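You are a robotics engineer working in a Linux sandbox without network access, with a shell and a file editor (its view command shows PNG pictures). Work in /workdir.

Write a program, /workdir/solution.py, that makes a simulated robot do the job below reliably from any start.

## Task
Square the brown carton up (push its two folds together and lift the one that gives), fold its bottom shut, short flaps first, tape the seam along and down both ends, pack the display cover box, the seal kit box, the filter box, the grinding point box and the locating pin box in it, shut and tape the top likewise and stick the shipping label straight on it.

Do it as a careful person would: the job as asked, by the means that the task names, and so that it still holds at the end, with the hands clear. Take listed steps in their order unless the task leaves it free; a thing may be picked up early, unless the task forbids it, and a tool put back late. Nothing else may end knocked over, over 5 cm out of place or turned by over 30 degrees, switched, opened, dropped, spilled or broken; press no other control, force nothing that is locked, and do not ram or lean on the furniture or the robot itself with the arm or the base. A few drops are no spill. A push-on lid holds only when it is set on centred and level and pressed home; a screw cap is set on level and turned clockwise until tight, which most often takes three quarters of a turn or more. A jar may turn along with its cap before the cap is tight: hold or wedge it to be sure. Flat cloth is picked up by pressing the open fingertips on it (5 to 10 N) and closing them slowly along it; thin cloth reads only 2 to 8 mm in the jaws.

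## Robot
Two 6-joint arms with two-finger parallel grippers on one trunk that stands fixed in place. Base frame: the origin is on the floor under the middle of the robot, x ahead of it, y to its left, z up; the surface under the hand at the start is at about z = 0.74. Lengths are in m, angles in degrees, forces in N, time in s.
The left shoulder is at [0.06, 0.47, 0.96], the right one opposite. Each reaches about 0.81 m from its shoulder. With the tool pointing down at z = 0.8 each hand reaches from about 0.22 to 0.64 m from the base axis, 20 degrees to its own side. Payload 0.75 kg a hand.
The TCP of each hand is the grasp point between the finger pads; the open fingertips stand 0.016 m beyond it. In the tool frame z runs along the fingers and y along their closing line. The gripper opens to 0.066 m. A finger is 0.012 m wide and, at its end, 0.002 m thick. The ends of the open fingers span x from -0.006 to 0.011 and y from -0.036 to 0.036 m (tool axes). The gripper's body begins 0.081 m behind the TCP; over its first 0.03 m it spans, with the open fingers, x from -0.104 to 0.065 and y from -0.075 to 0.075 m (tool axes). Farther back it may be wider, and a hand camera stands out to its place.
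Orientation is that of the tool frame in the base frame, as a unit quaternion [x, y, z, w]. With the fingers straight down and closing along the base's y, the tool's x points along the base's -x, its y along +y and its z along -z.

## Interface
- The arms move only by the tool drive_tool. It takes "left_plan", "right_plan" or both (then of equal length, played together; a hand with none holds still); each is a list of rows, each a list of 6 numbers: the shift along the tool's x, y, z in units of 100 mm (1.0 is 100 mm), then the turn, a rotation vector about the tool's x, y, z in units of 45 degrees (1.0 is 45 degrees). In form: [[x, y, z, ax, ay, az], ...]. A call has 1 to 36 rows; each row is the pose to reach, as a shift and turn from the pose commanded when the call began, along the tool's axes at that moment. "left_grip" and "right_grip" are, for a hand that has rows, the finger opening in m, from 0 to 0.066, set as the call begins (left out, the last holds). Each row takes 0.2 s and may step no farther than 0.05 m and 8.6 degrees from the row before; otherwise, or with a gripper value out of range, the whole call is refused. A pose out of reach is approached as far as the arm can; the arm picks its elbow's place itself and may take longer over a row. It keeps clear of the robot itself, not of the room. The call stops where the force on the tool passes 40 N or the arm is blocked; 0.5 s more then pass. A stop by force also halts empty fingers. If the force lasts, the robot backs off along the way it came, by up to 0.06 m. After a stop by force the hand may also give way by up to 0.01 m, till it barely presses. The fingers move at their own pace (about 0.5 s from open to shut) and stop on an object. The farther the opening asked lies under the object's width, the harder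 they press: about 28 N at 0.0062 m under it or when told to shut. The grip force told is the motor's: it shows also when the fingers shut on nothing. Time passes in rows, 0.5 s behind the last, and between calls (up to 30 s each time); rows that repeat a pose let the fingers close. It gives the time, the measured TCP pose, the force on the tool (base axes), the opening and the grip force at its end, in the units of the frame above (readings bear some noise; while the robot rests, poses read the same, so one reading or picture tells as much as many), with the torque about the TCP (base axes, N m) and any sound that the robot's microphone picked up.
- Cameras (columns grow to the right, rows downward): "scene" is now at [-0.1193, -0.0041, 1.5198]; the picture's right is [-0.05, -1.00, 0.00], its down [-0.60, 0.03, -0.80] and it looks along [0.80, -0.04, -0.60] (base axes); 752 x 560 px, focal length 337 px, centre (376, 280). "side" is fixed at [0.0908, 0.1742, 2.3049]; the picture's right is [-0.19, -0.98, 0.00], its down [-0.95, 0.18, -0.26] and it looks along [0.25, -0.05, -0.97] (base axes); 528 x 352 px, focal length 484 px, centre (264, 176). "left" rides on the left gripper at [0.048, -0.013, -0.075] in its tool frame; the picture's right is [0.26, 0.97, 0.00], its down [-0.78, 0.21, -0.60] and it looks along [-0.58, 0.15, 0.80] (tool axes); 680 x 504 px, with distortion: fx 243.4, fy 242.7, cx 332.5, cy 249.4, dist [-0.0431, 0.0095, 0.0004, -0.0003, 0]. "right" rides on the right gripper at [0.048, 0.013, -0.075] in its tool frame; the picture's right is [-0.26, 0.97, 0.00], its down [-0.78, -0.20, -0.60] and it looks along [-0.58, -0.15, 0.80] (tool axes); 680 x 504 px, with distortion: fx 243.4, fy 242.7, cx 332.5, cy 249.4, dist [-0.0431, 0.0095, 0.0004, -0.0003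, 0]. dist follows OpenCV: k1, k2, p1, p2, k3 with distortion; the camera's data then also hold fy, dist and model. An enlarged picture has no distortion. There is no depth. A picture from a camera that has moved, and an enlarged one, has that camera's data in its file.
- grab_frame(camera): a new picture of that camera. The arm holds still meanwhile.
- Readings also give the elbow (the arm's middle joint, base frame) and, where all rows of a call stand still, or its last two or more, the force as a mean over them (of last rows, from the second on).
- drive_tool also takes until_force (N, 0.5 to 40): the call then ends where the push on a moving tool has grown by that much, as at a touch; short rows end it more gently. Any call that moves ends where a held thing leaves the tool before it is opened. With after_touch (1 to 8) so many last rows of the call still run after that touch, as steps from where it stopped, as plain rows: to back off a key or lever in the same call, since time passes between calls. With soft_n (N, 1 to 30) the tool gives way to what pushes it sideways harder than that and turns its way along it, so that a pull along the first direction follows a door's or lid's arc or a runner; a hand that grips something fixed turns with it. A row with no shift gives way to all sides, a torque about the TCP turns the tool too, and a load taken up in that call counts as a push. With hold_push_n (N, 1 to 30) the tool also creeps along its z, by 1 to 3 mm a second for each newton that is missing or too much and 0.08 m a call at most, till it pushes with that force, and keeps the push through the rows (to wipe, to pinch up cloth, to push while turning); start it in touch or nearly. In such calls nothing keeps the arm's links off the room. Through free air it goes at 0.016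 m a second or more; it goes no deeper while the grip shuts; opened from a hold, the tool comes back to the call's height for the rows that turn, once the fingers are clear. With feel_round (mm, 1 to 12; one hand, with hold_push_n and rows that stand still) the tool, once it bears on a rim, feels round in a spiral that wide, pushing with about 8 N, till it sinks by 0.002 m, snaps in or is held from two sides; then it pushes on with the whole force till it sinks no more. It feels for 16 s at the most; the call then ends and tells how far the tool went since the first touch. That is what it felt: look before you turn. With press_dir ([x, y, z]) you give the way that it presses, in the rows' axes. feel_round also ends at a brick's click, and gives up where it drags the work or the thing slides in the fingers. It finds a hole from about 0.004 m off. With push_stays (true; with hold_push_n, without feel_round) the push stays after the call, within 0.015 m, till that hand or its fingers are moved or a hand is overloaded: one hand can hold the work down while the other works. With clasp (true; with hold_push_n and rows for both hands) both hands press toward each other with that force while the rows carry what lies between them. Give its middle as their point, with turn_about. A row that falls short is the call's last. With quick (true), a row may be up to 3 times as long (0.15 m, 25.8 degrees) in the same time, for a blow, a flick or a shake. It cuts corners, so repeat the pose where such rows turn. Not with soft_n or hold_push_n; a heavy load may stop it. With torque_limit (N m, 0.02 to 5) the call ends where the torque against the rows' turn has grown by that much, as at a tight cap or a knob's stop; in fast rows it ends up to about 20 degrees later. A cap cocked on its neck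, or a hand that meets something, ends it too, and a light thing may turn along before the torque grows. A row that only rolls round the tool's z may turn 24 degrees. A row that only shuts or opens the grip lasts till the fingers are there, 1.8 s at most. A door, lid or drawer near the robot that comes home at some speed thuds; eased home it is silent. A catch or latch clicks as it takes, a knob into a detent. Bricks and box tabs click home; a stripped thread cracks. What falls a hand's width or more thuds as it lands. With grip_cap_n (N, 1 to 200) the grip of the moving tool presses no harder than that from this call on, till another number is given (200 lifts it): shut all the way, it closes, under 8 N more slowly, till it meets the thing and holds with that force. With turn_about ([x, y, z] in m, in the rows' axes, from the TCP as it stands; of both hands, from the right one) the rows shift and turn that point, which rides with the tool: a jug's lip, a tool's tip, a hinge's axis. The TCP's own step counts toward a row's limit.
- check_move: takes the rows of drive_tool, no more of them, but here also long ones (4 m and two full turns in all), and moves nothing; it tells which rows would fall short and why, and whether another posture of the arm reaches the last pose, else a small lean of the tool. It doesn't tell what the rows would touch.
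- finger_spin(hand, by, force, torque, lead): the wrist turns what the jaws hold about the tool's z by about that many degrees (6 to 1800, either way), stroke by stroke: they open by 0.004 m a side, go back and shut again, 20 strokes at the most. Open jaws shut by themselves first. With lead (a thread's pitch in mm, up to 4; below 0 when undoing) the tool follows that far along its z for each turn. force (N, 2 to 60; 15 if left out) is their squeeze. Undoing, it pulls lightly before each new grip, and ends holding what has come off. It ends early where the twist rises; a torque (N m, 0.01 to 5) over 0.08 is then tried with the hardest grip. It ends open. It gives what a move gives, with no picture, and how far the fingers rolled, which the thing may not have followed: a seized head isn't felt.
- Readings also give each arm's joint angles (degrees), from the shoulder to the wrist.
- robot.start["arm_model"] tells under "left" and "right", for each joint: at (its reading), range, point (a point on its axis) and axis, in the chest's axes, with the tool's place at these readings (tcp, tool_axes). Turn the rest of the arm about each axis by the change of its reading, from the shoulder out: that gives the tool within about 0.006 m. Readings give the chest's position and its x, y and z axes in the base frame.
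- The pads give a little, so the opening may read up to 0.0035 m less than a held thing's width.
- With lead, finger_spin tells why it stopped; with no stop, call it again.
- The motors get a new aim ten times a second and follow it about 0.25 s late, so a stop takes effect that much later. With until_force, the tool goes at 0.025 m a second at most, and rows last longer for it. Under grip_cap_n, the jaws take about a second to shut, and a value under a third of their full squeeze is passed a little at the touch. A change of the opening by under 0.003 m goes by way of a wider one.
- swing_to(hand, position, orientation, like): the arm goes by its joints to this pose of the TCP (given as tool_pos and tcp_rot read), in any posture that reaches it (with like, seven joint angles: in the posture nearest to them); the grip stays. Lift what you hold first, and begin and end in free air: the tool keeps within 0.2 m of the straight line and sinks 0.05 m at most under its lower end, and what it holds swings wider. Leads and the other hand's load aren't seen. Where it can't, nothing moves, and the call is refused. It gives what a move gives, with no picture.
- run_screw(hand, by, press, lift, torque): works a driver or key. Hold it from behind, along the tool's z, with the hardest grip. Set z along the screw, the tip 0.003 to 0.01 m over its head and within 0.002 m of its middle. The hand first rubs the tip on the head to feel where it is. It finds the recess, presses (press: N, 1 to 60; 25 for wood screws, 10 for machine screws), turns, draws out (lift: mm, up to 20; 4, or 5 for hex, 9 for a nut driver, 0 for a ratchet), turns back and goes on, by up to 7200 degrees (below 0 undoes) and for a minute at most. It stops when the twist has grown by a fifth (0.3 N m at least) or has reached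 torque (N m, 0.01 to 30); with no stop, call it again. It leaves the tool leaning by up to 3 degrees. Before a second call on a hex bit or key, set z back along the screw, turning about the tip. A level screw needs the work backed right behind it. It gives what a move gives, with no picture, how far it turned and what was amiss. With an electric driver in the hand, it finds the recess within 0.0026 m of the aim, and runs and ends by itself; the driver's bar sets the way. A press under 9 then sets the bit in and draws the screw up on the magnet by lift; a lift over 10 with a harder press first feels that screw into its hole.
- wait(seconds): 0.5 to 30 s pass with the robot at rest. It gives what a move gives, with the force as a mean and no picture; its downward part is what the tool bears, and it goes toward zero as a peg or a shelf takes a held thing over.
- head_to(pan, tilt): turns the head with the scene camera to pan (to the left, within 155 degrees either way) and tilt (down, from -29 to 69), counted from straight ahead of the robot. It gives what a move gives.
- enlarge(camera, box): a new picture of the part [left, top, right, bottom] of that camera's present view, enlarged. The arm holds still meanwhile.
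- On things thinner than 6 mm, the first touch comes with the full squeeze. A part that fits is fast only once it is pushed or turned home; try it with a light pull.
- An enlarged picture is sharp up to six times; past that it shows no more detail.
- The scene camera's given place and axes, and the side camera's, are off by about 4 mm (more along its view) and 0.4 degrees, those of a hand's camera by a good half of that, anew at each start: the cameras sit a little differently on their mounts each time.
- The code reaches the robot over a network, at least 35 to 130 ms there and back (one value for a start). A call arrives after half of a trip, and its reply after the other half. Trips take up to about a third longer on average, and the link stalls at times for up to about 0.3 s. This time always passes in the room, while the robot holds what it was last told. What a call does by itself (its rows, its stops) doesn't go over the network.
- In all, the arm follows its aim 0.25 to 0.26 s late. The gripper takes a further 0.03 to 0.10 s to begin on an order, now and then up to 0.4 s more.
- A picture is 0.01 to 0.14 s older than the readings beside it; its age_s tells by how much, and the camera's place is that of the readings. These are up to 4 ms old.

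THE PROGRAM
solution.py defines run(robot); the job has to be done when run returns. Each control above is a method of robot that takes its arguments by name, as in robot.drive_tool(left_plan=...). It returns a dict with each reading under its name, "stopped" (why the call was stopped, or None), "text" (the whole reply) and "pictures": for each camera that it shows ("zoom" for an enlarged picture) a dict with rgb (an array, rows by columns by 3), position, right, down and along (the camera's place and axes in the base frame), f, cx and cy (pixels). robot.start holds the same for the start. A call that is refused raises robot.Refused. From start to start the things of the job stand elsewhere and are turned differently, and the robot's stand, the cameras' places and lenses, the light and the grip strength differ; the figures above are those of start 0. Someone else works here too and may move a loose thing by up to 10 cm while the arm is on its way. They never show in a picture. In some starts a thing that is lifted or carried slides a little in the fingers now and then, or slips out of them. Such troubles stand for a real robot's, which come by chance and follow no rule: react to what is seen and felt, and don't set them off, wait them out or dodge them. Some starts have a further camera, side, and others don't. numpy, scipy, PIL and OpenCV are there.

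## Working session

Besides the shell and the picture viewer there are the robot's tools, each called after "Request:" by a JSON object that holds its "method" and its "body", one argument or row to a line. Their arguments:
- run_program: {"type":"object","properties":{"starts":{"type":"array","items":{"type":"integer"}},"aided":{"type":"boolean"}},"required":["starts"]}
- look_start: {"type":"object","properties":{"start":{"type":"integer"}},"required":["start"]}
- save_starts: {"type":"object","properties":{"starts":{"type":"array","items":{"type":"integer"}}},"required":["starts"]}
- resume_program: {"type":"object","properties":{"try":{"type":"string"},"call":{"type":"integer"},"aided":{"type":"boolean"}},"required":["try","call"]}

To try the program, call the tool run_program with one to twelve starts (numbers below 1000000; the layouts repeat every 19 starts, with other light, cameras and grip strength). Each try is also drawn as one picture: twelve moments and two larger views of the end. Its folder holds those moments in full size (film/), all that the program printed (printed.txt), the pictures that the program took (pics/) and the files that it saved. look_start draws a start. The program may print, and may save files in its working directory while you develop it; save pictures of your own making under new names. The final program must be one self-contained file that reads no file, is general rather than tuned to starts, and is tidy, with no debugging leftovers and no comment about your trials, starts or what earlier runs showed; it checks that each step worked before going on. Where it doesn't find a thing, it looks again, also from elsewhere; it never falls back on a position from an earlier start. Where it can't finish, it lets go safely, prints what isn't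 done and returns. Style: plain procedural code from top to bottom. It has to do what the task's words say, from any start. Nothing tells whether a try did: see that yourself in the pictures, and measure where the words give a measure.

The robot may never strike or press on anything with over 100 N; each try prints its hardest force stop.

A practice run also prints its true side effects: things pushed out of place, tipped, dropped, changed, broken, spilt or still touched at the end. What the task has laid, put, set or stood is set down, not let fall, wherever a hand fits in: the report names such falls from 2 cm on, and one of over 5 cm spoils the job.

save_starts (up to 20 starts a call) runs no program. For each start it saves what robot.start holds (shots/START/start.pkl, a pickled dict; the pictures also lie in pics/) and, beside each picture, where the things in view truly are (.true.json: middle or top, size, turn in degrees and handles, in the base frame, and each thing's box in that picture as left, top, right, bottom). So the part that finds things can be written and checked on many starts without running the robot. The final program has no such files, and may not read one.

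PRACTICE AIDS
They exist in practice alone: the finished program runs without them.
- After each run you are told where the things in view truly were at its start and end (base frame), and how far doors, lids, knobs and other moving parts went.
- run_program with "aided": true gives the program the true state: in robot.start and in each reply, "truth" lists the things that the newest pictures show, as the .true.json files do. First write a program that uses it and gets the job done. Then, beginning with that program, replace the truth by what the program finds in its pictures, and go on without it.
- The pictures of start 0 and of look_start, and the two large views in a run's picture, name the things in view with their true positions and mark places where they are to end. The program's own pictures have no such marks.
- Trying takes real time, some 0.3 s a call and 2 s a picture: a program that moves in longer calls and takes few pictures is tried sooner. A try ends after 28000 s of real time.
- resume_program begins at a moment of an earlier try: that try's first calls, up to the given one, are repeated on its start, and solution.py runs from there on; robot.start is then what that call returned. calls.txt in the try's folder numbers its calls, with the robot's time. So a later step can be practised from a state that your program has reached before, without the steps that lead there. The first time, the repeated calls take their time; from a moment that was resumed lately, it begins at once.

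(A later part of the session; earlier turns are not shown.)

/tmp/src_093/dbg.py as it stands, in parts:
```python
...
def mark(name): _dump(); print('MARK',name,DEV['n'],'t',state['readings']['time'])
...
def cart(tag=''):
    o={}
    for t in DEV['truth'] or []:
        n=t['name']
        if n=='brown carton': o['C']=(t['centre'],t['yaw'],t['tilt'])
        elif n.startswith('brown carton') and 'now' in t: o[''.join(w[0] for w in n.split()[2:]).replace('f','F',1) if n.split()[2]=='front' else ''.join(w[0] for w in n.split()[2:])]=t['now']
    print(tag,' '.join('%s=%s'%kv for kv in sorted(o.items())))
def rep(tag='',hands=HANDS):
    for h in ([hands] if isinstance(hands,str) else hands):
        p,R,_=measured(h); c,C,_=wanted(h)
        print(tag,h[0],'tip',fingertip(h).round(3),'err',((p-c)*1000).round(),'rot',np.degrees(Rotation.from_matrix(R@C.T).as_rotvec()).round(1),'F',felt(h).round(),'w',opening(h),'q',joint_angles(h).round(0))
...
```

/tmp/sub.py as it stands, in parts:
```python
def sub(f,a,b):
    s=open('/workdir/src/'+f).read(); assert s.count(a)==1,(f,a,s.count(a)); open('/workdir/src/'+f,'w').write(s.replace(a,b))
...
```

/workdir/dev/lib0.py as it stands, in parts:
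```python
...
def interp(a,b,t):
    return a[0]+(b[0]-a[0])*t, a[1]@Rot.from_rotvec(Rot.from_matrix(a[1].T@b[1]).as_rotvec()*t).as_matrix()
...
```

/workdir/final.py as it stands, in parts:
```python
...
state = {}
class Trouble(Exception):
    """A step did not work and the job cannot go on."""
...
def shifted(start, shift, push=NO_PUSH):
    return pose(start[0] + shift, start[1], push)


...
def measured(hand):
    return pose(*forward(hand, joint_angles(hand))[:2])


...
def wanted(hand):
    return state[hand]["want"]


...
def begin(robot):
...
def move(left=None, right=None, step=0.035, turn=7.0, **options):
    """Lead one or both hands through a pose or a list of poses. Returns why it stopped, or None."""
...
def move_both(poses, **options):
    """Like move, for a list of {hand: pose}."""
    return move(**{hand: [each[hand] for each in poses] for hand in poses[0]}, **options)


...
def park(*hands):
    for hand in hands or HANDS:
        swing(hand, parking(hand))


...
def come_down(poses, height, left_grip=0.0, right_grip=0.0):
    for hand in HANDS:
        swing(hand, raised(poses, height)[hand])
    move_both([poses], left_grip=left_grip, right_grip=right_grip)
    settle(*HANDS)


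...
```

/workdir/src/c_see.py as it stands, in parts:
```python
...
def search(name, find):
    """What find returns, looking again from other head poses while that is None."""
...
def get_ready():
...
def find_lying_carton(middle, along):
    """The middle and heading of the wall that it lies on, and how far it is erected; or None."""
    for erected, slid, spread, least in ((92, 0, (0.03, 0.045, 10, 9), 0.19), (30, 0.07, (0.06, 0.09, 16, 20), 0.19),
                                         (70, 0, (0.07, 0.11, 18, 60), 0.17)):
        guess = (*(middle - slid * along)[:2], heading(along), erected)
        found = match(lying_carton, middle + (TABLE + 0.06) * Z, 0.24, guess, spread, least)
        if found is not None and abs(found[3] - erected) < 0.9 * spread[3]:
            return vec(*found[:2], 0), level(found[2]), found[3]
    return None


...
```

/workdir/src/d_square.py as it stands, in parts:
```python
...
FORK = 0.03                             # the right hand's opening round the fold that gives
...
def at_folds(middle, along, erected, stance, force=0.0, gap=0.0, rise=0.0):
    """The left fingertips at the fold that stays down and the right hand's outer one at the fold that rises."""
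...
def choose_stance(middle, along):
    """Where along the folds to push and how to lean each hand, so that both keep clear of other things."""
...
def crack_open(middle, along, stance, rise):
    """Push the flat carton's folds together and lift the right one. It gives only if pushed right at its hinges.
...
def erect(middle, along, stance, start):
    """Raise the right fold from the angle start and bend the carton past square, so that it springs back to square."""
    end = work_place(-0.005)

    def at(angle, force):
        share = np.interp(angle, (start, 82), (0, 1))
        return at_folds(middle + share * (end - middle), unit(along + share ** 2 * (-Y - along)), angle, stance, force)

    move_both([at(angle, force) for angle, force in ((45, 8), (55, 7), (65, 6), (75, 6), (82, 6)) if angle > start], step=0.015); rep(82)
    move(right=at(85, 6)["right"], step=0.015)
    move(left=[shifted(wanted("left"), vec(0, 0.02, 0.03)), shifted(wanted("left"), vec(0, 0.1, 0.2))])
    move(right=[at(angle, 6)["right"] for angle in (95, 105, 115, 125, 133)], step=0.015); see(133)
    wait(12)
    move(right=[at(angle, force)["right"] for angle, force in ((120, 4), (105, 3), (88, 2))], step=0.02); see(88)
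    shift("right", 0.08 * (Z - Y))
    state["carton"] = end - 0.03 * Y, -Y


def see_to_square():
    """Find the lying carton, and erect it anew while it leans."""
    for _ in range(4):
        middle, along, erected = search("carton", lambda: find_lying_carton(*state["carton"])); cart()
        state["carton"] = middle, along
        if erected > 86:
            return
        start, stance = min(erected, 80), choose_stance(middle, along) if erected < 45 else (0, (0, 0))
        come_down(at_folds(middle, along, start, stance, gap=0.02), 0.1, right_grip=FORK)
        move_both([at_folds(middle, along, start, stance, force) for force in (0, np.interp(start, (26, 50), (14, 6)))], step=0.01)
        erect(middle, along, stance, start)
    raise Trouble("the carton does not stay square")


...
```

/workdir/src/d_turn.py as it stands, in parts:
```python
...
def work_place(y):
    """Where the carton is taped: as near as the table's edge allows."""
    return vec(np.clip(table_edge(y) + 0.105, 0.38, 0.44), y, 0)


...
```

View /tmp/a.png

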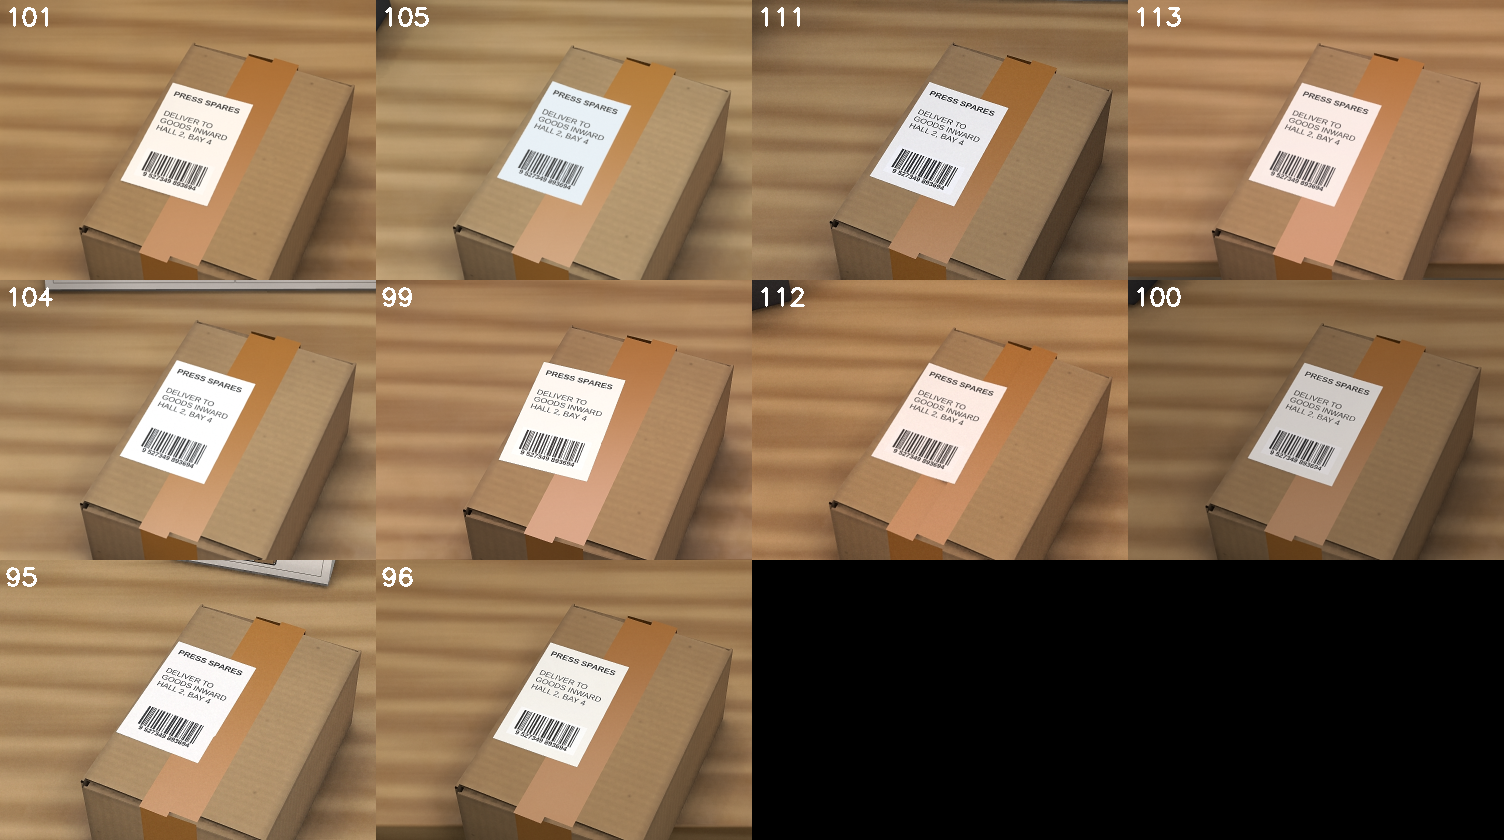

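Request:
{"method": "resume_program", "body": {
  "try": "093_start106",
  "call": 123,
  "aided": true
}}

```text
start 106: the program crashed; ended at 157 s after 19 calls; force stops 1, the hardest at 40 N; side effects: none; picture: runs/095_start106/film.png
truly, at the start (base frame, m): brown carton middle [0.39, 0.129, 0.742], turned -109.0 degrees; display cover box middle [0.257, 0.438, 0.752], turned -25.0 degrees; brown carton inside top [0.348, 0.144, 0.818], turned -109.0 degrees; seal kit box middle [0.412, 0.317, 0.752], turned -158.0 degrees; filter box middle [0.385, 0.464, 0.758], turned 51.0 degrees; grinding point box middle [0.244, 0.567, 0.751], turned 132.0 degrees; locating pin box middle [0.292, -0.447, 0.754], turned -122.0 degrees; shipping label middle [0.5, 0.37, 0.815], turned -90.0 degrees; brown carton back bottom flap middle [0.257, 0.017, 0.751], turned to 0.0 degrees (shut 90.0, open 0.0); brown carton back wall middle [0.341, -0.012, 0.751], turned to 178.0 degrees (shut 90.0, open 0.0); brown carton back top flap middle [0.424, -0.042, 0.751], turned to 0.0 degrees (shut 90.0, open 0.0); brown carton front bottom flap middle [0.306, 0.159, 0.742], turned to 0.0 degrees (shut 90.0, open 0.0); brown carton left bottom flap middle [0.322, 0.191, 0.748], turned to 0.0 degrees (shut 90.0, open 0.0); brown carton left wall middle [0.402, 0.162, 0.748], turned to 2.0 degrees (shut 90.0, open 0.0); brown carton front top flap middle [0.474, 0.1, 0.742], turned to 0.0 degrees (shut 90.0, open 0.0); brown carton left top flap middle [0.482, 0.134, 0.748], turned to 0.0 degrees (shut 90.0, open 0.0)
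truly, at the end (base frame, m): brown carton middle [0.409, 0.087, 0.742], turned -96.0 degrees; display cover box middle [0.257, 0.438, 0.752], turned -25.0 degrees; brown carton inside top [0.365, 0.092, 0.818], turned -96.0 degrees; seal kit box middle [0.418, 0.322, 0.752], turned -158.0 degrees; filter box middle [0.385, 0.464, 0.758], turned 51.0 degrees; grinding point box middle [0.244, 0.567, 0.751], turned 132.0 degrees; locating pin box middle [0.292, -0.447, 0.754], turned -122.0 degrees; shipping label middle [0.5, 0.37, 0.815], turned -90.0 degrees; label feeder middle [0.526, 0.37, 0.777], turned -90.0 degrees; red tape gun middle [0.389, -0.276, 0.769], turned 10.0 degrees
truly, parts that move: brown carton back bottom flap turns from 90 (shut) to 0 (open) degrees: 0 at the start, 0 to 0.1 on the way, -0 at the end; brown carton back wall turns from 90 (shut) to 0 (open) degrees: 178 at the start, 178 to 178 on the way, 178 at the end; brown carton back top flap turns from 90 (shut) to 0 (open) degrees: 0 at the start, -0.1 to 0.1 on the way, -0.1 at the end; brown carton front bottom flap turns from 90 (shut) to 0 (open) degrees: 0 at the start, 0 to 0.2 on the way, 0.1 at the end; brown carton left bottom flap turns from 90 (shut) to 0 (open) degrees: 0 at the start, 0 to 0.3 on the way, 0.3 at the end; brown carton left wall turns from 90 (shut) to 0 (open) degrees: 2 at the start, 2 to 2 on the way, 2 at the end; brown carton front top flap turns from 90 (shut) to 0 (open) degrees: 0 at the start, 0 to 0.8 on the way, 0.5 at the end; brown carton left top flap turns from 90 (shut) to 0 (open) degrees: 0 at the start, -0.4 to 0 on the way, -0.1 at the end
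Traceback (most recent call last):
  File "solution.py", line 2072, in run
    see_to_square(); cart(); mark('done')
    ~~~~~~~~~~~~~^^
  File "solution.py", line 1037, in see_to_square
    middle, along, erected = search("carton", lambda: find_lying_carton(*state["carton"])); cart()
                             ~~~~~~^^^^^^^^^^^^^^^^^^^^^^^^^^^^^^^^^^^^^^^^^^^^^^^^^^^^^^^
  File "solution.py", line 534, in search
    raise Trouble(f"the {name} is not to be seen")
<run_path>.Trouble: the carton is not to be seen
```

```bash
cd /workdir; python3 - <<'E'
exec(open('/tmp/sub.py').read())
s=open('src/d_square.py').read()
i=s.index('def see_to_square():')
s=s[:i]+'''def open_flat_carton():
    rise = 0.0
    for _ in range(8):
        middle, along = search("carton", find_flat_carton)
        stance = choose_stance(middle, along)
        higher = crack_open(middle, along, stance, rise)
        if not higher:
            return erect(middle + 0.007 * along, along, stance, 36)
        rise += higher
        park()
    raise Trouble("the carton does not open")


def see_to_square():
    """Find the lying carton, and erect it anew while it leans or has fallen flat."""
    for _ in range(5):
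        try:
            middle, along, erected = search("carton", lambda: find_lying_carton(*state["carton"])); cart()
        except Trouble:
            park()
            open_flat_carton()
            continue
        state["carton"] = middle, along
        if erected > 86:
            return
        start, stance = min(erected, 80), choose_stance(middle, along) if erected < 45 else (0, (0, 0))
        come_down(at_folds(middle, along, start, stance, gap=0.02), 0.1, right_grip=FORK)
        move_both([at_folds(middle, along, start, stance, force) for force in (0, np.interp(start, (26, 50), (14, 6)))], step=0.01)
        erect(middle, along, stance, start)
    raise Trouble("the carton does not stay square")


def square_up():
    open_flat_carton()
    see_to_square()
'''
open('src/d_square.py','w').write(s)
E
cat > dev/e.py <<'E'
_erect=erect
def erect(middle, along, stance, start):
    global erect
    erect=_erect
    move_both([at_folds(middle, along, a, stance, f) for a, f in ((45, 8), (55, 7), (65, 6), (75, 6), (82, 6),(65,5),(45,3),(30,0),(22,0))], step=0.02)
    move_both([at_folds(middle, along, 22, stance, 0, gap=0.015)])
    move(left=shifted(wanted('left'),0.15*Z),right=shifted(wanted('right'),0.15*Z))
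    state["carton"] = work_place(-0.005) - 0.03 * Y, -Y
def run(robot):
    begin(robot); get_ready(); square_up(); cart(); mark('done')
E
./mk.sh; sed -n 30,105p src/d_turn.py
```

```text
0
    move_both([hold(0, 0), hold(force, 0)], step=0.008)


def release_between(hold):
    move_both([hold(0, 0), hold(0, 0.03)], step=0.01)
    move_both([{hand: shifted(wanted(hand), 0.14 * Z + 0.04 * SIDE[hand] * Y) for hand in HANDS}])


def work_place(y):
    """Where the carton is taped: as near as the table's edge allows."""
    return vec(np.clip(table_edge(y) + 0.105, 0.38, 0.44), y, 0)


def stand_bottom_up():
    """From lying on a long wall to standing on its open top flaps."""
    def hold(place, along, angle, force, gap=0.0):
        turn = rot(-along, angle)
        poses = clamp(place, -along, LENGTH / 2, turn @ np.cross(Z, along), 30 * cos(angle), force, gap)
        return {hand: shifted(target, SIDE[hand] * left_higher / 2 * turn @ Z, target[2]) for hand, target in poses.items()}

    goal, off_middle, left_higher = work_place(0), 0.005, -0.002
    for _ in range(4):
        middle, along = state["carton"]
        start = middle + (TABLE + WIDTH / 2) * Z - off_middle * np.cross(Z, along)
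        take_between(lambda force, gap: hold(start, along, 0, force, gap), TUBE_FORCE); see('clamped')
        found = find_lying_carton(middle, along)
        if found and abs(found[2] - 90.5) < 5:
            break
        release_between(lambda force, gap: hold(start, along, 0, force, gap)); note('SKEWED')
        left_higher += 0.004 * np.sign(found[2] - 90) if found else 0
        see_to_square()
    else:
        raise Trouble("the carton skews between the hands")
    end = goal + (TABLE + LONG_FLAP + HEIGHT / 2 + off_middle) * Z
    move_both([hold(start + 0.04 * Z, along, 0, TUBE_FORCE)]
              + [hold(end + 0.05 * Z, -Y, angle, TUBE_FORCE) for angle in range(0, 91, 10)], step=0.02); see('turned')
    move_both([hold(end - 0.003 * Z, -Y, 90, TUBE_FORCE)], step=0.008)
    release_between(lambda force, gap: hold(end - 0.003 * Z, -Y, 90, force, gap))
    state.update({"bottom up": True, "carton": (goal, -Y)})
    find_carton((0, 0, 0, 0)); cart()


def turn_by_flap(goal, goal_along):
    """Slide the carton round by its upright right flap."""
    centre, along = state["carton"]
    across = np.cross(Z, along)
    start = tip_at(centre - (WIDTH - CARD) / 2 * across + (top_height() + 0.035) * Z, rot(across, 15) @ frame(-Z, across))
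    swing("right", shifted(start, 0.08 * Z))
    move(right=start, right_grip=0.045)
    settle("right")
    grip("right", 0)
    turn = wrap(heading(goal_along) - heading(along))
    move(right=[turned(start, centre, rot(Z, share * turn), share * (goal - centre)) for share in np.linspace(0, 1, 9)[1:]],
         step=0.02, turn=5)
    settle("right"); rep('yawed', 'right')
    grip("right", 0.045)
    shift("right", 0.08 * Z)
    state["carton"] = goal, goal_along


def turn_over(goal, goal_along):
    """From standing on its open top flaps to standing on its taped bottom."""
    def hold(place, along, angle, force, gap=0.0):
        across = np.cross(Z, along)
        return clamp(place, across, WIDTH / 2, rot(across, 20 - angle) @ -along, -30 * cos(angle), force, gap)

    (centre, along), off_middle = state["carton"], 0.018
    start, end = centre + (TABLE + LONG_FLAP + HEIGHT / 2 - off_middle) * Z, goal + (TABLE + HEIGHT / 2 + off_middle) * Z
    air = (centre + goal) / 2 + (TABLE + 0.19) * Z
    take_between(lambda force, gap: hold(start, along, 0, force, gap), CLAMP_FORCE); see('clamped')
    move_both([hold(start + 0.04 * Z, along, 0, CLAMP_FORCE)]
              + [hold(air, level(-5), angle, CLAMP_FORCE) for angle in range(0, 181, 10)]
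              + [hold(end + 0.03 * Z, goal_along, 180, CLAMP_FORCE)], step=0.02); see('over')
    move_both([hold(end - 0.003 * Z, goal_along, 180, CLAMP_FORCE)], step=0.006)
    release_between(lambda force, gap: hold(end - 0.003 * Z, goal_along, 180, force, gap))
    state.update({"bottom up": False, "carton": (goal, goal_along)})
```

Request:
{"method": "run_program", "body": {
  "starts": [106,3],
  "aided": true
}}

```text
start 106: the program ran to its end; ended at 211 s after 166 calls; force stops 9, the hardest at 49 N; side effects: none; picture: runs/096_start106/film.png
truly, at the start (base frame, m): brown carton middle [0.39, 0.129, 0.742], turned -109.0 degrees; display cover box middle [0.257, 0.438, 0.752], turned -25.0 degrees; brown carton inside top [0.348, 0.144, 0.818], turned -109.0 degrees; seal kit box middle [0.412, 0.317, 0.752], turned -158.0 degrees; filter box middle [0.385, 0.464, 0.758], turned 51.0 degrees; grinding point box middle [0.244, 0.567, 0.751], turned 132.0 degrees; locating pin box middle [0.292, -0.447, 0.754], turned -122.0 degrees; shipping label middle [0.5, 0.37, 0.815], turned -90.0 degrees; brown carton back bottom flap middle [0.257, 0.017, 0.751], turned to 0.0 degrees (shut 90.0, open 0.0); brown carton back wall middle [0.341, -0.012, 0.751], turned to 178.0 degrees (shut 90.0, open 0.0); brown carton back top flap middle [0.424, -0.042, 0.751], turned to 0.0 degrees (shut 90.0, open 0.0); brown carton front bottom flap middle [0.306, 0.159, 0.742], turned to 0.0 degrees (shut 90.0, open 0.0); brown carton left bottom flap middle [0.322, 0.191, 0.748], turned to 0.0 degrees (shut 90.0, open 0.0); brown carton left wall middle [0.402, 0.162, 0.748], turned to 2.0 degrees (shut 90.0, open 0.0); brown carton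 front top flap middle [0.474, 0.1, 0.742], turned to 0.0 degrees (shut 90.0, open 0.0); brown carton left top flap middle [0.482, 0.134, 0.748], turned to 0.0 degrees (shut 90.0, open 0.0)
truly, at the end (base frame, m): brown carton middle [0.386, -0.019, 0.742], turned -89.0 degrees; display cover box middle [0.257, 0.438, 0.752], turned -25.0 degrees; brown carton inside top [0.341, -0.019, 0.818], turned -89.0 degrees; seal kit box middle [0.421, 0.316, 0.752], turned -154.0 degrees; filter box middle [0.385, 0.464, 0.758], turned 51.0 degrees; grinding point box middle [0.244, 0.567, 0.751], turned 132.0 degrees; locating pin box middle [0.292, -0.447, 0.754], turned -122.0 degrees; shipping label middle [0.502, 0.368, 0.815], turned -88.0 degrees; brown carton right wall middle [0.387, -0.127, 0.819], turned to 92.3 degrees (shut 90.0, open 0.0); brown carton left wall middle [0.384, 0.096, 0.819], turned to 92.3 degrees (shut 90.0, open 0.0); brown carton right bottom flap middle [0.302, -0.129, 0.819], turned to -0.0 degrees (shut 90.0, open 0.0); brown carton left bottom flap middle [0.299, 0.095, 0.819], turned to 0.0 degrees (shut 90.0, open 0.0); brown carton back wall middle [0.386, -0.012, 0.895], turned to 87.7 degrees (shut 90.0, open 0.0); brown carton back bottom flap middle [0.297, -0.014, 0.895], turned to 0.0 degrees (shut 90.0, open 0.0); brown carton right top flap middle [0.472, -0.126, 0.819], turned to -0.0 degrees (shut 90.0, open 0.0); brown carton left top flap middle [0.469, 0.098, 0.819], turned to 0.0 degrees (shut 90.0, open 0.0)
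truly, parts that move: brown carton back bottom flap turns from 90 (shut) to 0 (open) degrees: 0 at the start, 0 to 0 on the way, 0 at the end; brown carton back wall turns from 90 (shut) to 0 (open) degrees: 178 at the start, 45 to 178 on the way, 87.7 at the end; brown carton back top flap turns from 90 (shut) to 0 (open) degrees: 0 at the start, 0 to 0 on the way, 0 at the end; brown carton front bottom flap turns from 90 (shut) to 0 (open) degrees: 0 at the start, 0 to 0.3 on the way, 0.3 at the end; brown carton left bottom flap turns from 90 (shut) to 0 (open) degrees: 0 at the start, 0 to 0 on the way, 0 at the end; brown carton left wall turns from 90 (shut) to 0 (open) degrees: 2 at the start, 2 to 135 on the way, 92.3 at the end; brown carton front top flap turns from 90 (shut) to 0 (open) degrees: 0 at the start, 0 to 0.1 on the way, 0.1 at the end; brown carton left top flap turns from 90 (shut) to 0 (open) degrees: 0 at the start, 0 to 0 on the way, 0 at the end

start 3: the program ran to its end; ended at 264 s after 200 calls; force stops 1, the hardest at 40 N; side effects: none; picture: runs/096_start3/film.png
truly, at the start (base frame, m): brown carton middle [0.462, 0.083, 0.742], turned -81.0 degrees; display cover box middle [0.542, 0.396, 0.752], turned 148.0 degrees; brown carton inside top [0.418, 0.076, 0.818], turned -81.0 degrees; seal kit box middle [0.595, 0.288, 0.752], turned -13.0 degrees; filter box middle [0.68, 0.16, 0.758], turned 85.0 degrees; grinding point box middle [0.583, 0.532, 0.751], turned -148.0 degrees; locating pin box middle [0.517, -0.459, 0.754], turned -40.0 degrees; shipping label middle [0.709, 0.371, 0.815], turned -80.0 degrees; brown carton back bottom flap middle [0.396, -0.079, 0.751], turned to 0.0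 degrees (shut 90.0, open 0.0); brown carton back wall middle [0.484, -0.065, 0.751], turned to 178.0 degrees (shut 90.0, open 0.0); brown carton front bottom flap middle [0.374, 0.07, 0.742], turned to 0.0 degrees (shut 90.0, open 0.0); brown carton left bottom flap middle [0.373, 0.105, 0.748], turned to 0.0 degrees (shut 90.0, open 0.0); brown carton left wall middle [0.456, 0.118, 0.748], turned to 2.0 degrees (shut 90.0, open 0.0); brown carton back top flap middle [0.572, -0.052, 0.751], turned to 0.0 degrees (shut 90.0, open 0.0); brown carton left top flap middle [0.54, 0.13, 0.748], turned to 0.0 degrees (shut 90.0, open 0.0); brown carton front top flap middle [0.55, 0.096, 0.742], turned to 0.0 degrees (shut 90.0, open 0.0)
truly, at the end (base frame, m): brown carton middle [0.416, -0.022, 0.742], turned -88.0 degrees; display cover box middle [0.542, 0.396, 0.752], turned 148.0 degrees; brown carton inside top [0.372, -0.023, 0.818], turned -88.0 degrees; seal kit box middle [0.595, 0.288, 0.752], turned -13.0 degrees; filter box middle [0.68, 0.16, 0.758], turned 85.0 degrees; grinding point box middle [0.583, 0.532, 0.751], turned -148.0 degrees; locating pin box middle [0.517, -0.459, 0.754], turned -40.0 degrees; shipping label middle [0.709, 0.371, 0.815], turned -80.0 degrees; brown carton right wall middle [0.42, -0.131, 0.819], turned to 92.3 degrees (shut 90.0, open 0.0); brown carton left wall middle [0.413, 0.093, 0.819], turned to 92.3 degrees (shut 90.0, open 0.0); brown carton right bottom flap middle [0.335, -0.133, 0.818], turned to 0.9 degrees (shut 90.0, open 0.0); brown carton left bottom flap middle [0.328, 0.09, 0.819], turned to 0.1 degrees (shut 90.0, open 0.0); brown carton back wall middle [0.416, -0.016, 0.895], turned to 87.7 degrees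 (shut 90.0, open 0.0); brown carton back bottom flap middle [0.327, -0.019, 0.896], turned to -0.8 degrees (shut 90.0, open 0.0); brown carton left top flap middle [0.498, 0.096, 0.819], turned to -0.5 degrees (shut 90.0, open 0.0); brown carton right top flap middle [0.504, -0.128, 0.818], turned to 1.1 degrees (shut 90.0, open 0.0)
truly, parts that move: brown carton back bottom flap turns from 90 (shut) to 0 (open) degrees: 0 at the start, -0.8 to 0 on the way, -0.8 at the end; brown carton back wall turns from 90 (shut) to 0 (open) degrees: 178 at the start, 45 to 178 on the way, 87.7 at the end; brown carton front bottom flap turns from 90 (shut) to 0 (open) degrees: 0 at the start, 0 to 1.1 on the way, 1 at the end; brown carton left bottom flap turns from 90 (shut) to 0 (open) degrees: 0 at the start, 0 to 0.1 on the way, 0.1 at the end; brown carton left wall turns from 90 (shut) to 0 (open) degrees: 2 at the start, 2 to 135 on the way, 92.3 at the end; brown carton back top flap turns from 90 (shut) to 0 (open) degrees: 0 at the start, -1.3 to 0 on the way, -0.8 at the end; brown carton left top flap turns from 90 (shut) to 0 (open) degrees: 0 at the start, -3.9 to 0 on the way, -0.5 at the end; brown carton front top flap turns from 90 (shut) to 0 (open) degrees: 0 at the start, 0 to 5.1 on the way, 0.8 at the end
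```

```bash
cd /workdir; for s in 106 3; do echo == $s; grep -vE "^(gun \[|block|asides|  SHORT|hinge|touch|pinch|table|88 |133 l|82 l)" runs/096_start$s/log.txt | awk '/^slots|^stance/{f=1} f' | cut -c1-130 | tr '\n' '|' | sed 's/  */ /g'; echo; done
```

```text
== 106
slots [ 0.397 0.392 0.127 -110. ]|match [ 0.3906 0.1243 -109.9341] 0.214|stance (np.float64(28.487134767850716), (-0.03, (30, -15)))|rise 0.0022555144725822885|12 -1|14 0|17 3|26 6|36 14|match [ 0.3758 0.01 -99.9999 83.2805] 0.06|match [ 0.3525 -0.0436 -94.6666 10.0006] 0.08|match [ 0.3777 0.004 -107.9992 70.0104] 0.14|match [ 0.3741 0.0086 -99.9998 83. ] 0.064|match [ 0.3511 -0.0432 -94.7966 10.0007] 0.088|match [ 0.3761 0.001 -107.9998 72.1911] 0.13|match [ 0.3749 0.0085 -100. 83.0091] 0.051|match [ 0.3538 -0.0442 -94.9694 10. ] 0.074|match [ 0.3804 0.0062 -108. 68.1289] 0.136|slots [ 0.317 0.431 0.141 -108. ]|match [ 0.4224 0.1466 -108.5797] 0.127|stance (np.float64(39.3830485487358), (0, (30, -5)))|STOP 111 drive_tool stopped in row 3 (left hand): the force on the tool passed its limit at 47 N (the readings are from after the |STOP 112 drive_tool stopped in row 7 (left hand): the force on the tool passed its limit at 40 N (the readings are from after the |rise 0.033004049552160596|STOP 116 drive_tool stopped in row 7 (left hand): the force on the tool passed its limit at 44 N (the readings are from after the |STOP 117 drive_tool stopped in row 5 (left hand): the force on the tool passed its limit at 49 N (the readings are from after the |12 10|STOP 118 drive_tool stopped in row 5 (left hand): the force on the tool passed its limit at 43 N (the readings are from after the |14 17|STOP 119 drive_tool stopped in row 5 (left hand): the force on the tool passed its limit at 45 N (the readings are from after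 the |17 25|STOP 120 drive_tool stopped in row 5 (left hand): the force on the tool passed its limit at 48 N (the readings are from after the |26 29|STOP 121 drive_tool stopped in row 5 (left hand): the force on the tool passed its limit at 45 N (the readings are from after the |36 34|STOP 122 drive_tool stopped in row 8 (left hand): the force on the tool passed its limit at 41 N (the readings are from after the |slots [ 0.376 0.407 0.135 -108. ]|match [ 0.399 0.1365 -106.1514] 0.169|stance (np.float64(23.00374799959223), (-0.03, (30, -10)))|rise 0.002320074778635362|12 0|14 1|17 4|26 10|36 18|82 r tip [ 0.345 -0.119 0.9 ] err [-5. 4. 0.] rot [0. 0.2 0.3] F [-3. -4. -0.] w 0.0305 q [ 40. 12. 109. 34. 44. 18.]|133 r tip [ 0.354 -0.011 0.85 ] err [ 4. -10. -11.] rot [-1.5 0.6 -0.1] F [-4. -5. 2.] w 0.03 q [50. 31. 89. 28. 42. 32.]| C=([0.374, 0.099, 0.742], -93.0, 0) Fbf=0.3 Ftf=0.1 bbf=0.0 btf=0.0 bw=150.8 lw=29.2 rbf=-0.0 rw=29.2| C=([0.374, 0.099, 0.742], -93.0, 0) bbf=0.0 btf=0.0 bw=150.8 lbf=0.0 lw=29.2 rbf=-0.0 rw=29.2|match [ 0.4086 -0.0303 -95.2125 83.0135] 0.11|match [ 0.3721 0.0974 -93.1778 31.3148] 0.227| C=([0.374, 0.099, 0.742], -93.0, 0) bbf=0.0 btf=0.0 bw=150.8 lbf=0.0 ltf=0.0 lw=29.2 rtf=-0.0|stance (np.float64(14.07042596125029), (-0.03, (5, 30)))|82 r tip [ 0.347 -0.118 0.902] err [-3. 5. 2.] rot [ 0.4 -0.1 0.6] F [-3. -4. 3.] w 0.03 q [ 40. 12. 108. 34. 44. 17.]|133 r tip [ 0.357 -0.007 0.86 ] err [ 7. -8. -1.] rot [-0.7 -0.2 -0.8] F [-4. -8. 9.] w 0.0297 q [50. 30. 88. 28. 42. 33.]| C=([0.386, -0.013, 0.742], -90.0, 0) Fbf=0.3 Ftf=0.1 bbf=0.0 btf=0.0 bw=45.0 rbf=-0.0 rtf=-0.0 rw=135.0| C=([0.386, -0.019, 0.742], -89.0, 0) Fbf=0.3 bbf=0.0 btf=0.0 bw=84.9 lbf=0.0 lw=95.1 rbf=-0.0 rw=95.1|match [ 0.3827 -0.0222 -89.2807 91.9442] 0.284| C=([0.386, -0.019, 0.742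], -89.0, 0) bbf=0.0 bw=87.7 lbf=0.0 ltf=0.0 lw=92.3 rbf=-0.0 rtf=-0.0 rw=92.3| C=([0.386, -0.019, 0.742], -89.0, 0) bbf=0.0 bw=87.7 lbf=0.0 ltf=0.0 lw=92.3 rbf=-0.0 rtf=-0.0 rw=92.3|MARK done 166 t 210.5|
== 3
slots [ 0.363 0.474 0.085 -82. ]|match [ 0.4707 0.082 -81.69 ] 0.242|stance (np.float64(0.9544288607389868), (0, (0, -5)))|rise 0.0007829840273697276|12 0|14 1|17 4|26 8|36 16|match [ 0.4141 -0.0594 -83.0417 86.5015] 0.098|match [ 0.4694 0.0828 -82.4724 23.6758] 0.208| C=([0.466, 0.08, 0.742], -83.0, 0) Fbf=0.2 Ftf=0.5 bbf=0.0 btf=0.0 bw=158.5 lbf=0.0 ltf=0.0 lw=21.5|stance (np.float64(0.9544288607389868), (0, (0, -5)))|82 r tip [ 0.41 -0.112 0.899] err [-8. 10. -1.] rot [0.4 0.4 1.1] F [ 7. 5. -1.] w 0.0299 q [35. 22. 94. 33. 51. 16.]|133 r tip [ 0.426 -0.013 0.848] err [ 7. -12. -13.] rot [-1.7 0.8 -0.4] F [-5. -6. 1.] w 0.0299 q [44. 40. 73. 27. 51. 30.]| C=([0.451, -0.01, 0.742], -69.0, 0) Fbf=0.2 Ftf=0.5 bbf=0.0 btf=0.0 bw=155.2 lbf=0.0 ltf=0.0 lw=24.8| C=([0.451, -0.01, 0.742], -69.0, 0) Fbf=0.2 bbf=0.0 btf=0.0 bw=155.2 lbf=0.0 ltf=0.0 lw=24.8 rbf=0.1|match [ 0.4484 -0.0347 -83.1569 96.4212] 0.046|match [ 0.4578 -0.0078 -74. 30.9023] 0.138|match [ 0.3872 -0.0333 -72.0002 26.8948] 0.131|match [ 0.4085 -0.08 -80.5196 83. ] 0.04|match [ 0.4573 -0.005 -74. 30.4673] 0.141|match [ 0.3867 -0.0309 -72.0001 26.4774] 0.135|match [ 0.4484 -0.0362 -82.6392 94.221 ] 0.049|match [ 0.4588 -0.0104 -74. 30.4542] 0.135|match [ 0.3864 -0.0354 -72. 27.3849] 0.126|slots [ 0.183 0.508 0.001 -70. ]|match [ 0.496 0.0012 -70.0077] 0.098|slots [ 0.203 0.506 0.001 -70. ]|match [ 0.494 0.0006 -70.117 ] 0.105|stance (np.float64(31.086046221675417), (-0.015, (-5, 15)))|STOP 133 drive_tool stopped in row 5 (right hand): the force on the tool passed its limit at 40 N (the readings are from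 after the|rise 0.038332929929132585|12 -1|14 12|17 39|slots [ 0.372 0.467 0.053 -72. ]|match [ 0.4654 0.0509 -71.8559] 0.246|stance (np.float64(14.35782027772815), (0, (-5, 0)))|rise -0.0014400837489956324|12 2|14 3|17 5|26 12|36 23|82 r tip [ 0.418 -0.124 0.897] err [-0. -1. -3.] rot [-0.2 0.2 0.2] F [ 8. -1. 0.] w 0.0304 q [33. 22. 95. 32. 51. 15.]|133 r tip [ 0.424 -0.013 0.848] err [ 5. -13. -13.] rot [-1.8 0.8 -0.4] F [-5. -7. 1.] w 0.0296 q [44. 39. 73. 27. 50. 30.]| C=([0.412, 0.074, 0.742], -87.0, 0) Fbf=0.9 Ftf=0.8 bbf=-0.8 btf=-0.9 bw=153.2 ltf=-0.6 lw=26.8 rbf=0.9| C=([0.412, 0.074, 0.742], -87.0, 0) Fbf=0.9 bbf=-0.8 btf=-0.9 bw=153.2 lbf=0.1 ltf=-0.6 lw=26.8 rbf=0.9|match [ 0.4484 -0.0636 -90.9554 89.755 ] 0.11|match [ 0.4169 0.0766 -87.2927 29.1905] 0.225| C=([0.412, 0.074, 0.742], -87.0, 0) Ftf=0.8 bbf=-0.8 btf=-0.9 bw=153.2 lbf=0.1 ltf=-0.6 lw=26.8 rbf=0.9|stance (np.float64(1.9544288607389868), (-0.015, (0, 0)))|82 r tip [ 0.395 -0.115 0.898] err [-8. 8. -2.] rot [0.1 0.4 0.8] F [-0. 0. -2.] w 0.0296 q [36. 20. 98. 33. 49. 16.]|133 r tip [ 0.41 -0.012 0.848] err [ 6. -12. -12.] rot [-1.4 0.5 -0.9] F [-5. -6. 1.] w 0.0296 q [45. 37. 77. 27. 48. 31.]| C=([0.419, -0.013, 0.742], -86.0, 0) Fbf=0.9 Ftf=0.8 bbf=-0.8 btf=-0.9 bw=153.3 lbf=0.1 ltf=-0.6 lw=26.7| C=([0.419, -0.013, 0.742], -86.0, 0) Fbf=0.9 bbf=-0.8 btf=-0.9 bw=153.3 lbf=0.1 ltf=-0.6 lw=26.7 rbf=0.9|match [ 0.441 -0.0101 -83.7573 86.6072] 0.084|match [ 0.4235 -0.011 -85.1959 27.3554] 0.233| C=([0.419, -0.013, 0.742], -86.0, 0) Fbf=0.9 bbf=-0.8 btf=-0.9 bw=153.3 lbf=0.1 ltf=-0.6 lw=26.7 rbf=0.9|stance (np.float64(4.255016817859295), (-0.03, (0, 0)))|82 r tip [ 0.392 -0.121 0.903] err [3. 1. 3.] rot [ 0.6 -0.3 -0.2] F [-2. -7. 6.] w 0.0296 q [ 35. 17. 100. 34. 48. 16.]|133 r tip [ 0.397 -0.008 0.86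 ] err [ 9. -9. -1.] rot [-0.5 -0. -0.9] F [-5. -9. 10.] w 0.0294 q [46. 35. 80. 28. 46. 31.]| C=([0.417, -0.018, 0.742], -89.0, 0) Fbf=1.0 Ftf=0.8 bbf=-0.8 btf=-0.8 bw=45.0 rbf=0.9 rtf=1.2 rw=135.0| C=([0.416, -0.022, 0.742], -88.0, 0) bbf=-0.8 btf=-0.8 bw=85.3 lbf=0.1 lw=94.7 rbf=0.9 rtf=1.1 rw=94.7|match [ 0.4219 -0.0223 -88.3191 91.9218] 0.294| C=([0.416, -0.022, 0.742], -88.0, 0) bbf=-0.8 bw=87.7 lbf=0.1 ltf=-0.5 lw=92.3 rbf=0.9 rtf=1.1 rw=92.3| C=([0.416, -0.022, 0.742], -88.0, 0) bbf=-0.8 bw=87.7 lbf=0.1 ltf=-0.5 lw=92.3 rbf=0.9 rtf=1.1 rw=92.3|MARK done 200 t 263.6|
```

```bash
cd /workdir; python3 - <<'E'
exec(open('/tmp/sub.py').read())
sub('d_square.py','''    move(right=at(85, 6)["right"], step=0.015)
''','''    def bent(angle):
        target = at(angle, 6)["right"]
        return shifted(target, -lower * np.interp(angle, (100, 125), (1, 0)) * Z, target[2])

    move(right=at(85, 6)["right"], step=0.015); rep(85, 'right')
''')
s=open('src/d_square.py').read()
i=s.index('    move_both([at(angle, force) for angle, force in ((45, 8)'); j=s.index('    def bent(angle):'); k=s.index('    move(right=at(85, 6)')
s=s[:i]+s[j:k]+s[i:j]+s[k:]
s=s.replace('''rep(85, 'right')
''','''rep(85, 'right')
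    # If the outer fingertip has slid down past the fold, the inner one has to hold the carton on the table.
    lower = 0.011 * (measured("right")[0][2] < wanted("right")[0][2])
    move(right=bent(86), step=0.006); rep('lower %s' % lower, 'right')
''').replace('''move(right=[at(angle, 6)["right"] for angle in (95, 105, 115, 125, 133)], step=0.015)''','''move(right=[bent(angle) for angle in (95, 105, 115, 125, 133)], step=0.015)''')
open('src/d_square.py','w').write(s)
sub('c_see.py','(30, 0.07, (0.06, 0.09, 16, 20), 0.19)','(30, 0.06, (0.07, 0.1, 28, 20), 0.19)')
E
sed -n 68,95p src/d_square.py; ./mk.sh
```

```text
    return -0.0018 if closed > 0.03 and angle < 20 else 0.0011


def erect(middle, along, stance, start):
    """Raise the right fold from the angle start and bend the carton past square, so that it springs back to square."""
    end = work_place(-0.005)

    def at(angle, force):
        share = np.interp(angle, (start, 82), (0, 1))
        return at_folds(middle + share * (end - middle), unit(along + share ** 2 * (-Y - along)), angle, stance, force)

    def bent(angle):
        target = at(angle, 6)["right"]
        return shifted(target, -lower * np.interp(angle, (100, 125), (1, 0)) * Z, target[2])

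    move_both([at(angle, force) for angle, force in ((45, 8), (55, 7), (65, 6), (75, 6), (82, 6)) if angle > start], step=0.015); rep(82)
    move(right=at(85, 6)["right"], step=0.015); rep(85, 'right')
    # If the outer fingertip has slid down past the fold, the inner one has to hold the carton on the table.
    lower = 0.011 * (measured("right")[0][2] < wanted("right")[0][2])
    move(right=bent(86), step=0.006); rep('lower %s' % lower, 'right')
    move(left=[shifted(wanted("left"), vec(0, 0.02, 0.03)), shifted(wanted("left"), vec(0, 0.1, 0.2))])
    move(right=[bent(angle) for angle in (95, 105, 115, 125, 133)], step=0.015); see(133)
    wait(12)
    move(right=[at(angle, force)["right"] for angle, force in ((120, 4), (105, 3), (88, 2))], step=0.02); see(88)
    shift("right", 0.08 * (Z - Y))
    state["carton"] = end - 0.03 * Y, -Y


0
```

Request:
{"method": "run_program", "body": {
  "starts": [3,8],
  "aided": true
}}

```text
start 3: the program ran to its end; ended at 156 s after 122 calls; force stops 0; side effects: none; picture: runs/097_start3/film.png
truly, at the start (base frame, m): brown carton middle [0.462, 0.083, 0.742], turned -81.0 degrees; display cover box middle [0.542, 0.396, 0.752], turned 148.0 degrees; brown carton inside top [0.418, 0.076, 0.818], turned -81.0 degrees; seal kit box middle [0.595, 0.288, 0.752], turned -13.0 degrees; filter box middle [0.68, 0.16, 0.758], turned 85.0 degrees; grinding point box middle [0.583, 0.532, 0.751], turned -148.0 degrees; locating pin box middle [0.517, -0.459, 0.754], turned -40.0 degrees; shipping label middle [0.709, 0.371, 0.815], turned -80.0 degrees; brown carton back bottom flap middle [0.396, -0.079, 0.751], turned to 0.0 degrees (shut 90.0, open 0.0); brown carton back wall middle [0.484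, -0.065, 0.751], turned to 178.0 degrees (shut 90.0, open 0.0); brown carton front bottom flap middle [0.374, 0.07, 0.742], turned to 0.0 degrees (shut 90.0, open 0.0); brown carton left bottom flap middle [0.373, 0.105, 0.748], turned to 0.0 degrees (shut 90.0, open 0.0); brown carton left wall middle [0.456, 0.118, 0.748], turned to 2.0 degrees (shut 90.0, open 0.0); brown carton back top flap middle [0.572, -0.052, 0.751], turned to 0.0 degrees (shut 90.0, open 0.0); brown carton left top flap middle [0.54, 0.13, 0.748], turned to 0.0 degrees (shut 90.0, open 0.0); brown carton front top flap middle [0.55, 0.096, 0.742], turned to 0.0 degrees (shut 90.0, open 0.0)
truly, at the end (base frame, m): brown carton middle [0.414, -0.024, 0.742], turned -89.0 degrees; display cover box middle [0.542, 0.396, 0.752], turned 148.0 degrees; brown carton inside top [0.369, -0.025, 0.818], turned -89.0 degrees; seal kit box middle [0.595, 0.288, 0.752], turned -13.0 degrees; filter box middle [0.68, 0.16, 0.758], turned 85.0 degrees; grinding point box middle [0.583, 0.532, 0.751], turned -148.0 degrees; locating pin box middle [0.517, -0.459, 0.754], turned -40.0 degrees; shipping label middle [0.709, 0.371, 0.815], turned -80.0 degrees; brown carton right wall middle [0.416, -0.133, 0.819], turned to 92.2 degrees (shut 90.0, open 0.0); brown carton left wall middle [0.411, 0.091, 0.819], turned to 92.2 degrees (shut 90.0, open 0.0); brown carton right top flap middle [0.501, -0.131, 0.819], turned to -0.0 degrees (shut 90.0, open 0.0); brown carton back wall middle [0.413, -0.018, 0.895], turned to 87.8 degrees (shut 90.0, open 0.0); brown carton right bottom flap middle [0.331, -0.135, 0.819], turned to 0.1 degrees (shut 90.0, open 0.0); brown carton left top flap middle [0.496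, 0.093, 0.819], turned to 0.0 degrees (shut 90.0, open 0.0); brown carton left bottom flap middle [0.326, 0.089, 0.819], turned to 0.0 degrees (shut 90.0, open 0.0); brown carton back top flap middle [0.502, -0.016, 0.895], turned to 0.0 degrees (shut 90.0, open 0.0)
truly, parts that move: brown carton back bottom flap turns from 90 (shut) to 0 (open) degrees: 0 at the start, 0 to 0 on the way, 0 at the end; brown carton back wall turns from 90 (shut) to 0 (open) degrees: 178 at the start, 45 to 178 on the way, 87.8 at the end; brown carton front bottom flap turns from 90 (shut) to 0 (open) degrees: 0 at the start, 0 to 0.2 on the way, 0.2 at the end; brown carton left bottom flap turns from 90 (shut) to 0 (open) degrees: 0 at the start, 0 to 0 on the way, 0 at the end; brown carton left wall turns from 90 (shut) to 0 (open) degrees: 2 at the start, 2 to 135 on the way, 92.2 at the end; brown carton back top flap turns from 90 (shut) to 0 (open) degrees: 0 at the start, 0 to 0 on the way, 0 at the end; brown carton left top flap turns from 90 (shut) to 0 (open) degrees: 0 at the start, 0 to 0 on the way, 0 at the end; brown carton front top flap turns from 90 (shut) to 0 (open) degrees: 0 at the start, 0 to 0.7 on the way, 0.6 at the end

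start 8: the program crashed; ended at 113 s after 117 calls; force stops 0; side effects: none; picture: runs/097_start8/film.png
truly, at the start (base frame, m): brown carton middle [0.326, 0.074, 0.742], turned -93.0 degrees; display cover box middle [0.287, 0.354, 0.752], turned 143.0 degrees; brown carton inside top [0.281, 0.077, 0.818], turned -93.0 degrees; seal kit box middle [0.412, 0.31, 0.752], turned 110.0 degrees; filter box middle [0.281, 0.502, 0.758], turned 167.0 degrees; grinding point box middle [0.397, 0.41, 0.751], turned 158.0 degrees; locating pin box middle [0.263, -0.501, 0.754], turned 116.0 degrees; shipping label middle [0.521, 0.345, 0.815], turned -65.0 degrees; brown carton back wall middle [0.317, -0.075, 0.751], turned to 178.0 degrees (shut 90.0, open 0.0); brown carton back bottom flap middle [0.228, -0.07, 0.751], turned to 0.0 degrees (shut 90.0, open 0.0); brown carton front bottom flap middle [0.237, 0.08, 0.742], turned to 0.0 degrees (shut 90.0, open 0.0); brown carton left wall middle [0.328, 0.109, 0.748], turned to 2.0 degrees (shut 90.0, open 0.0); brown carton left bottom flap middle [0.243, 0.115, 0.748], turned to 0.0 degrees (shut 90.0, open 0.0); brown carton back top flap middle [0.405, -0.081, 0.751], turned to 0.0 degrees (shut 90.0, open 0.0); brown carton front top flap middle [0.414, 0.069, 0.742], turned to 0.0 degrees (shut 90.0, open 0.0); brown carton left top flap middle [0.413, 0.104, 0.748], turned to 0.0 degrees (shut 90.0, open 0.0)
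truly, at the end (base frame, m): brown carton middle [0.323, 0.067, 0.742], turned -93.0 degrees; display cover box middle [0.287, 0.354, 0.752], turned 143.0 degrees; brown carton inside top [0.279, 0.069, 0.818], turned -93.0 degrees; seal kit box middle [0.412, 0.31, 0.752], turned 110.0 degrees; filter box middle [0.281, 0.502, 0.758], turned 167.0 degrees; grinding point box middle [0.397, 0.41, 0.751], turned 158.0 degrees; locating pin box middle [0.263, -0.501, 0.754], turned 116.0 degrees; shipping label middle [0.521, 0.345, 0.815], turned -65.0 degrees; red tape gun middle [0.449, -0.344, 0.769], turned 1.0 degrees; label feeder middle [0.544, 0.357, 0.777], turned -65.0 degrees
truly, parts that move: brown carton back wall turns from 90 (shut) to 0 (open) degrees: 178 at the start, 142 to 178 on the way, 157.2 at the end; brown carton back bottom flap turns from 90 (shut) to 0 (open) degrees: 0 at the start, 0 to 0 on the way, 0 at the end; brown carton front bottom flap turns from 90 (shut) to 0 (open) degrees: 0 at the start, 0 to 0 on the way, 0 at the end; brown carton left wall turns from 90 (shut) to 0 (open) degrees: 2 at the start, 2 to 38 on the way, 22.8 at the end; brown carton left bottom flap turns from 90 (shut) to 0 (open) degrees: 0 at the start, 0 to 0 on the way, 0 at the end; brown carton back top flap turns from 90 (shut) to 0 (open) degrees: 0 at the start, 0 to 0 on the way, 0 at the end; brown carton front top flap turns from 90 (shut) to 0 (open) degrees: 0 at the start, 0 to 0 on the way, 0 at the end; brown carton left top flap turns from 90 (shut) to 0 (open) degrees: 0 at the start, 0 to 0 on the way, 0 at the end
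Traceback (most recent call last):
  File "solution.py", line 1058, in see_to_square
    middle, along, erected = search("carton", lambda: find_lying_carton(*state["carton"])); cart()
                             ~~~~~~^^^^^^^^^^^^^^^^^^^^^^^^^^^^^^^^^^^^^^^^^^^^^^^^^^^^^^^
  File "solution.py", line 534, in search
    raise Trouble(f"the {name} is not to be seen")
<run_path>.Trouble: the carton is not to be seen

During handling of the above exception, another exception occurred:

Traceback (most recent call last):
  File "solution.py", line 2088, in run
    begin(robot); get_ready(); square_up(); cart(); mark('done')
                               ~~~~~~~~~^^
  File "solution.py", line 1075, in square_up
    see_to_square()
    ~~~~~~~~~~~~~^^
  File "solution.py", line 1061, in see_to_square
    open_flat_carton()
    ~~~~~~~~~~~~~~~~^^
  File "solution.py", line 1044, in open_flat_carton
    middle, along = search("carton", find_flat_carton)
                    ~~~~~~^^^^^^^^^^^^^^^^^^^^^^^^^^^^
  File "solution.py", line 534, in search
    raise Trouble(f"the {name} is not to be seen")
<run_path>.Trouble: the carton is not to be seen
```

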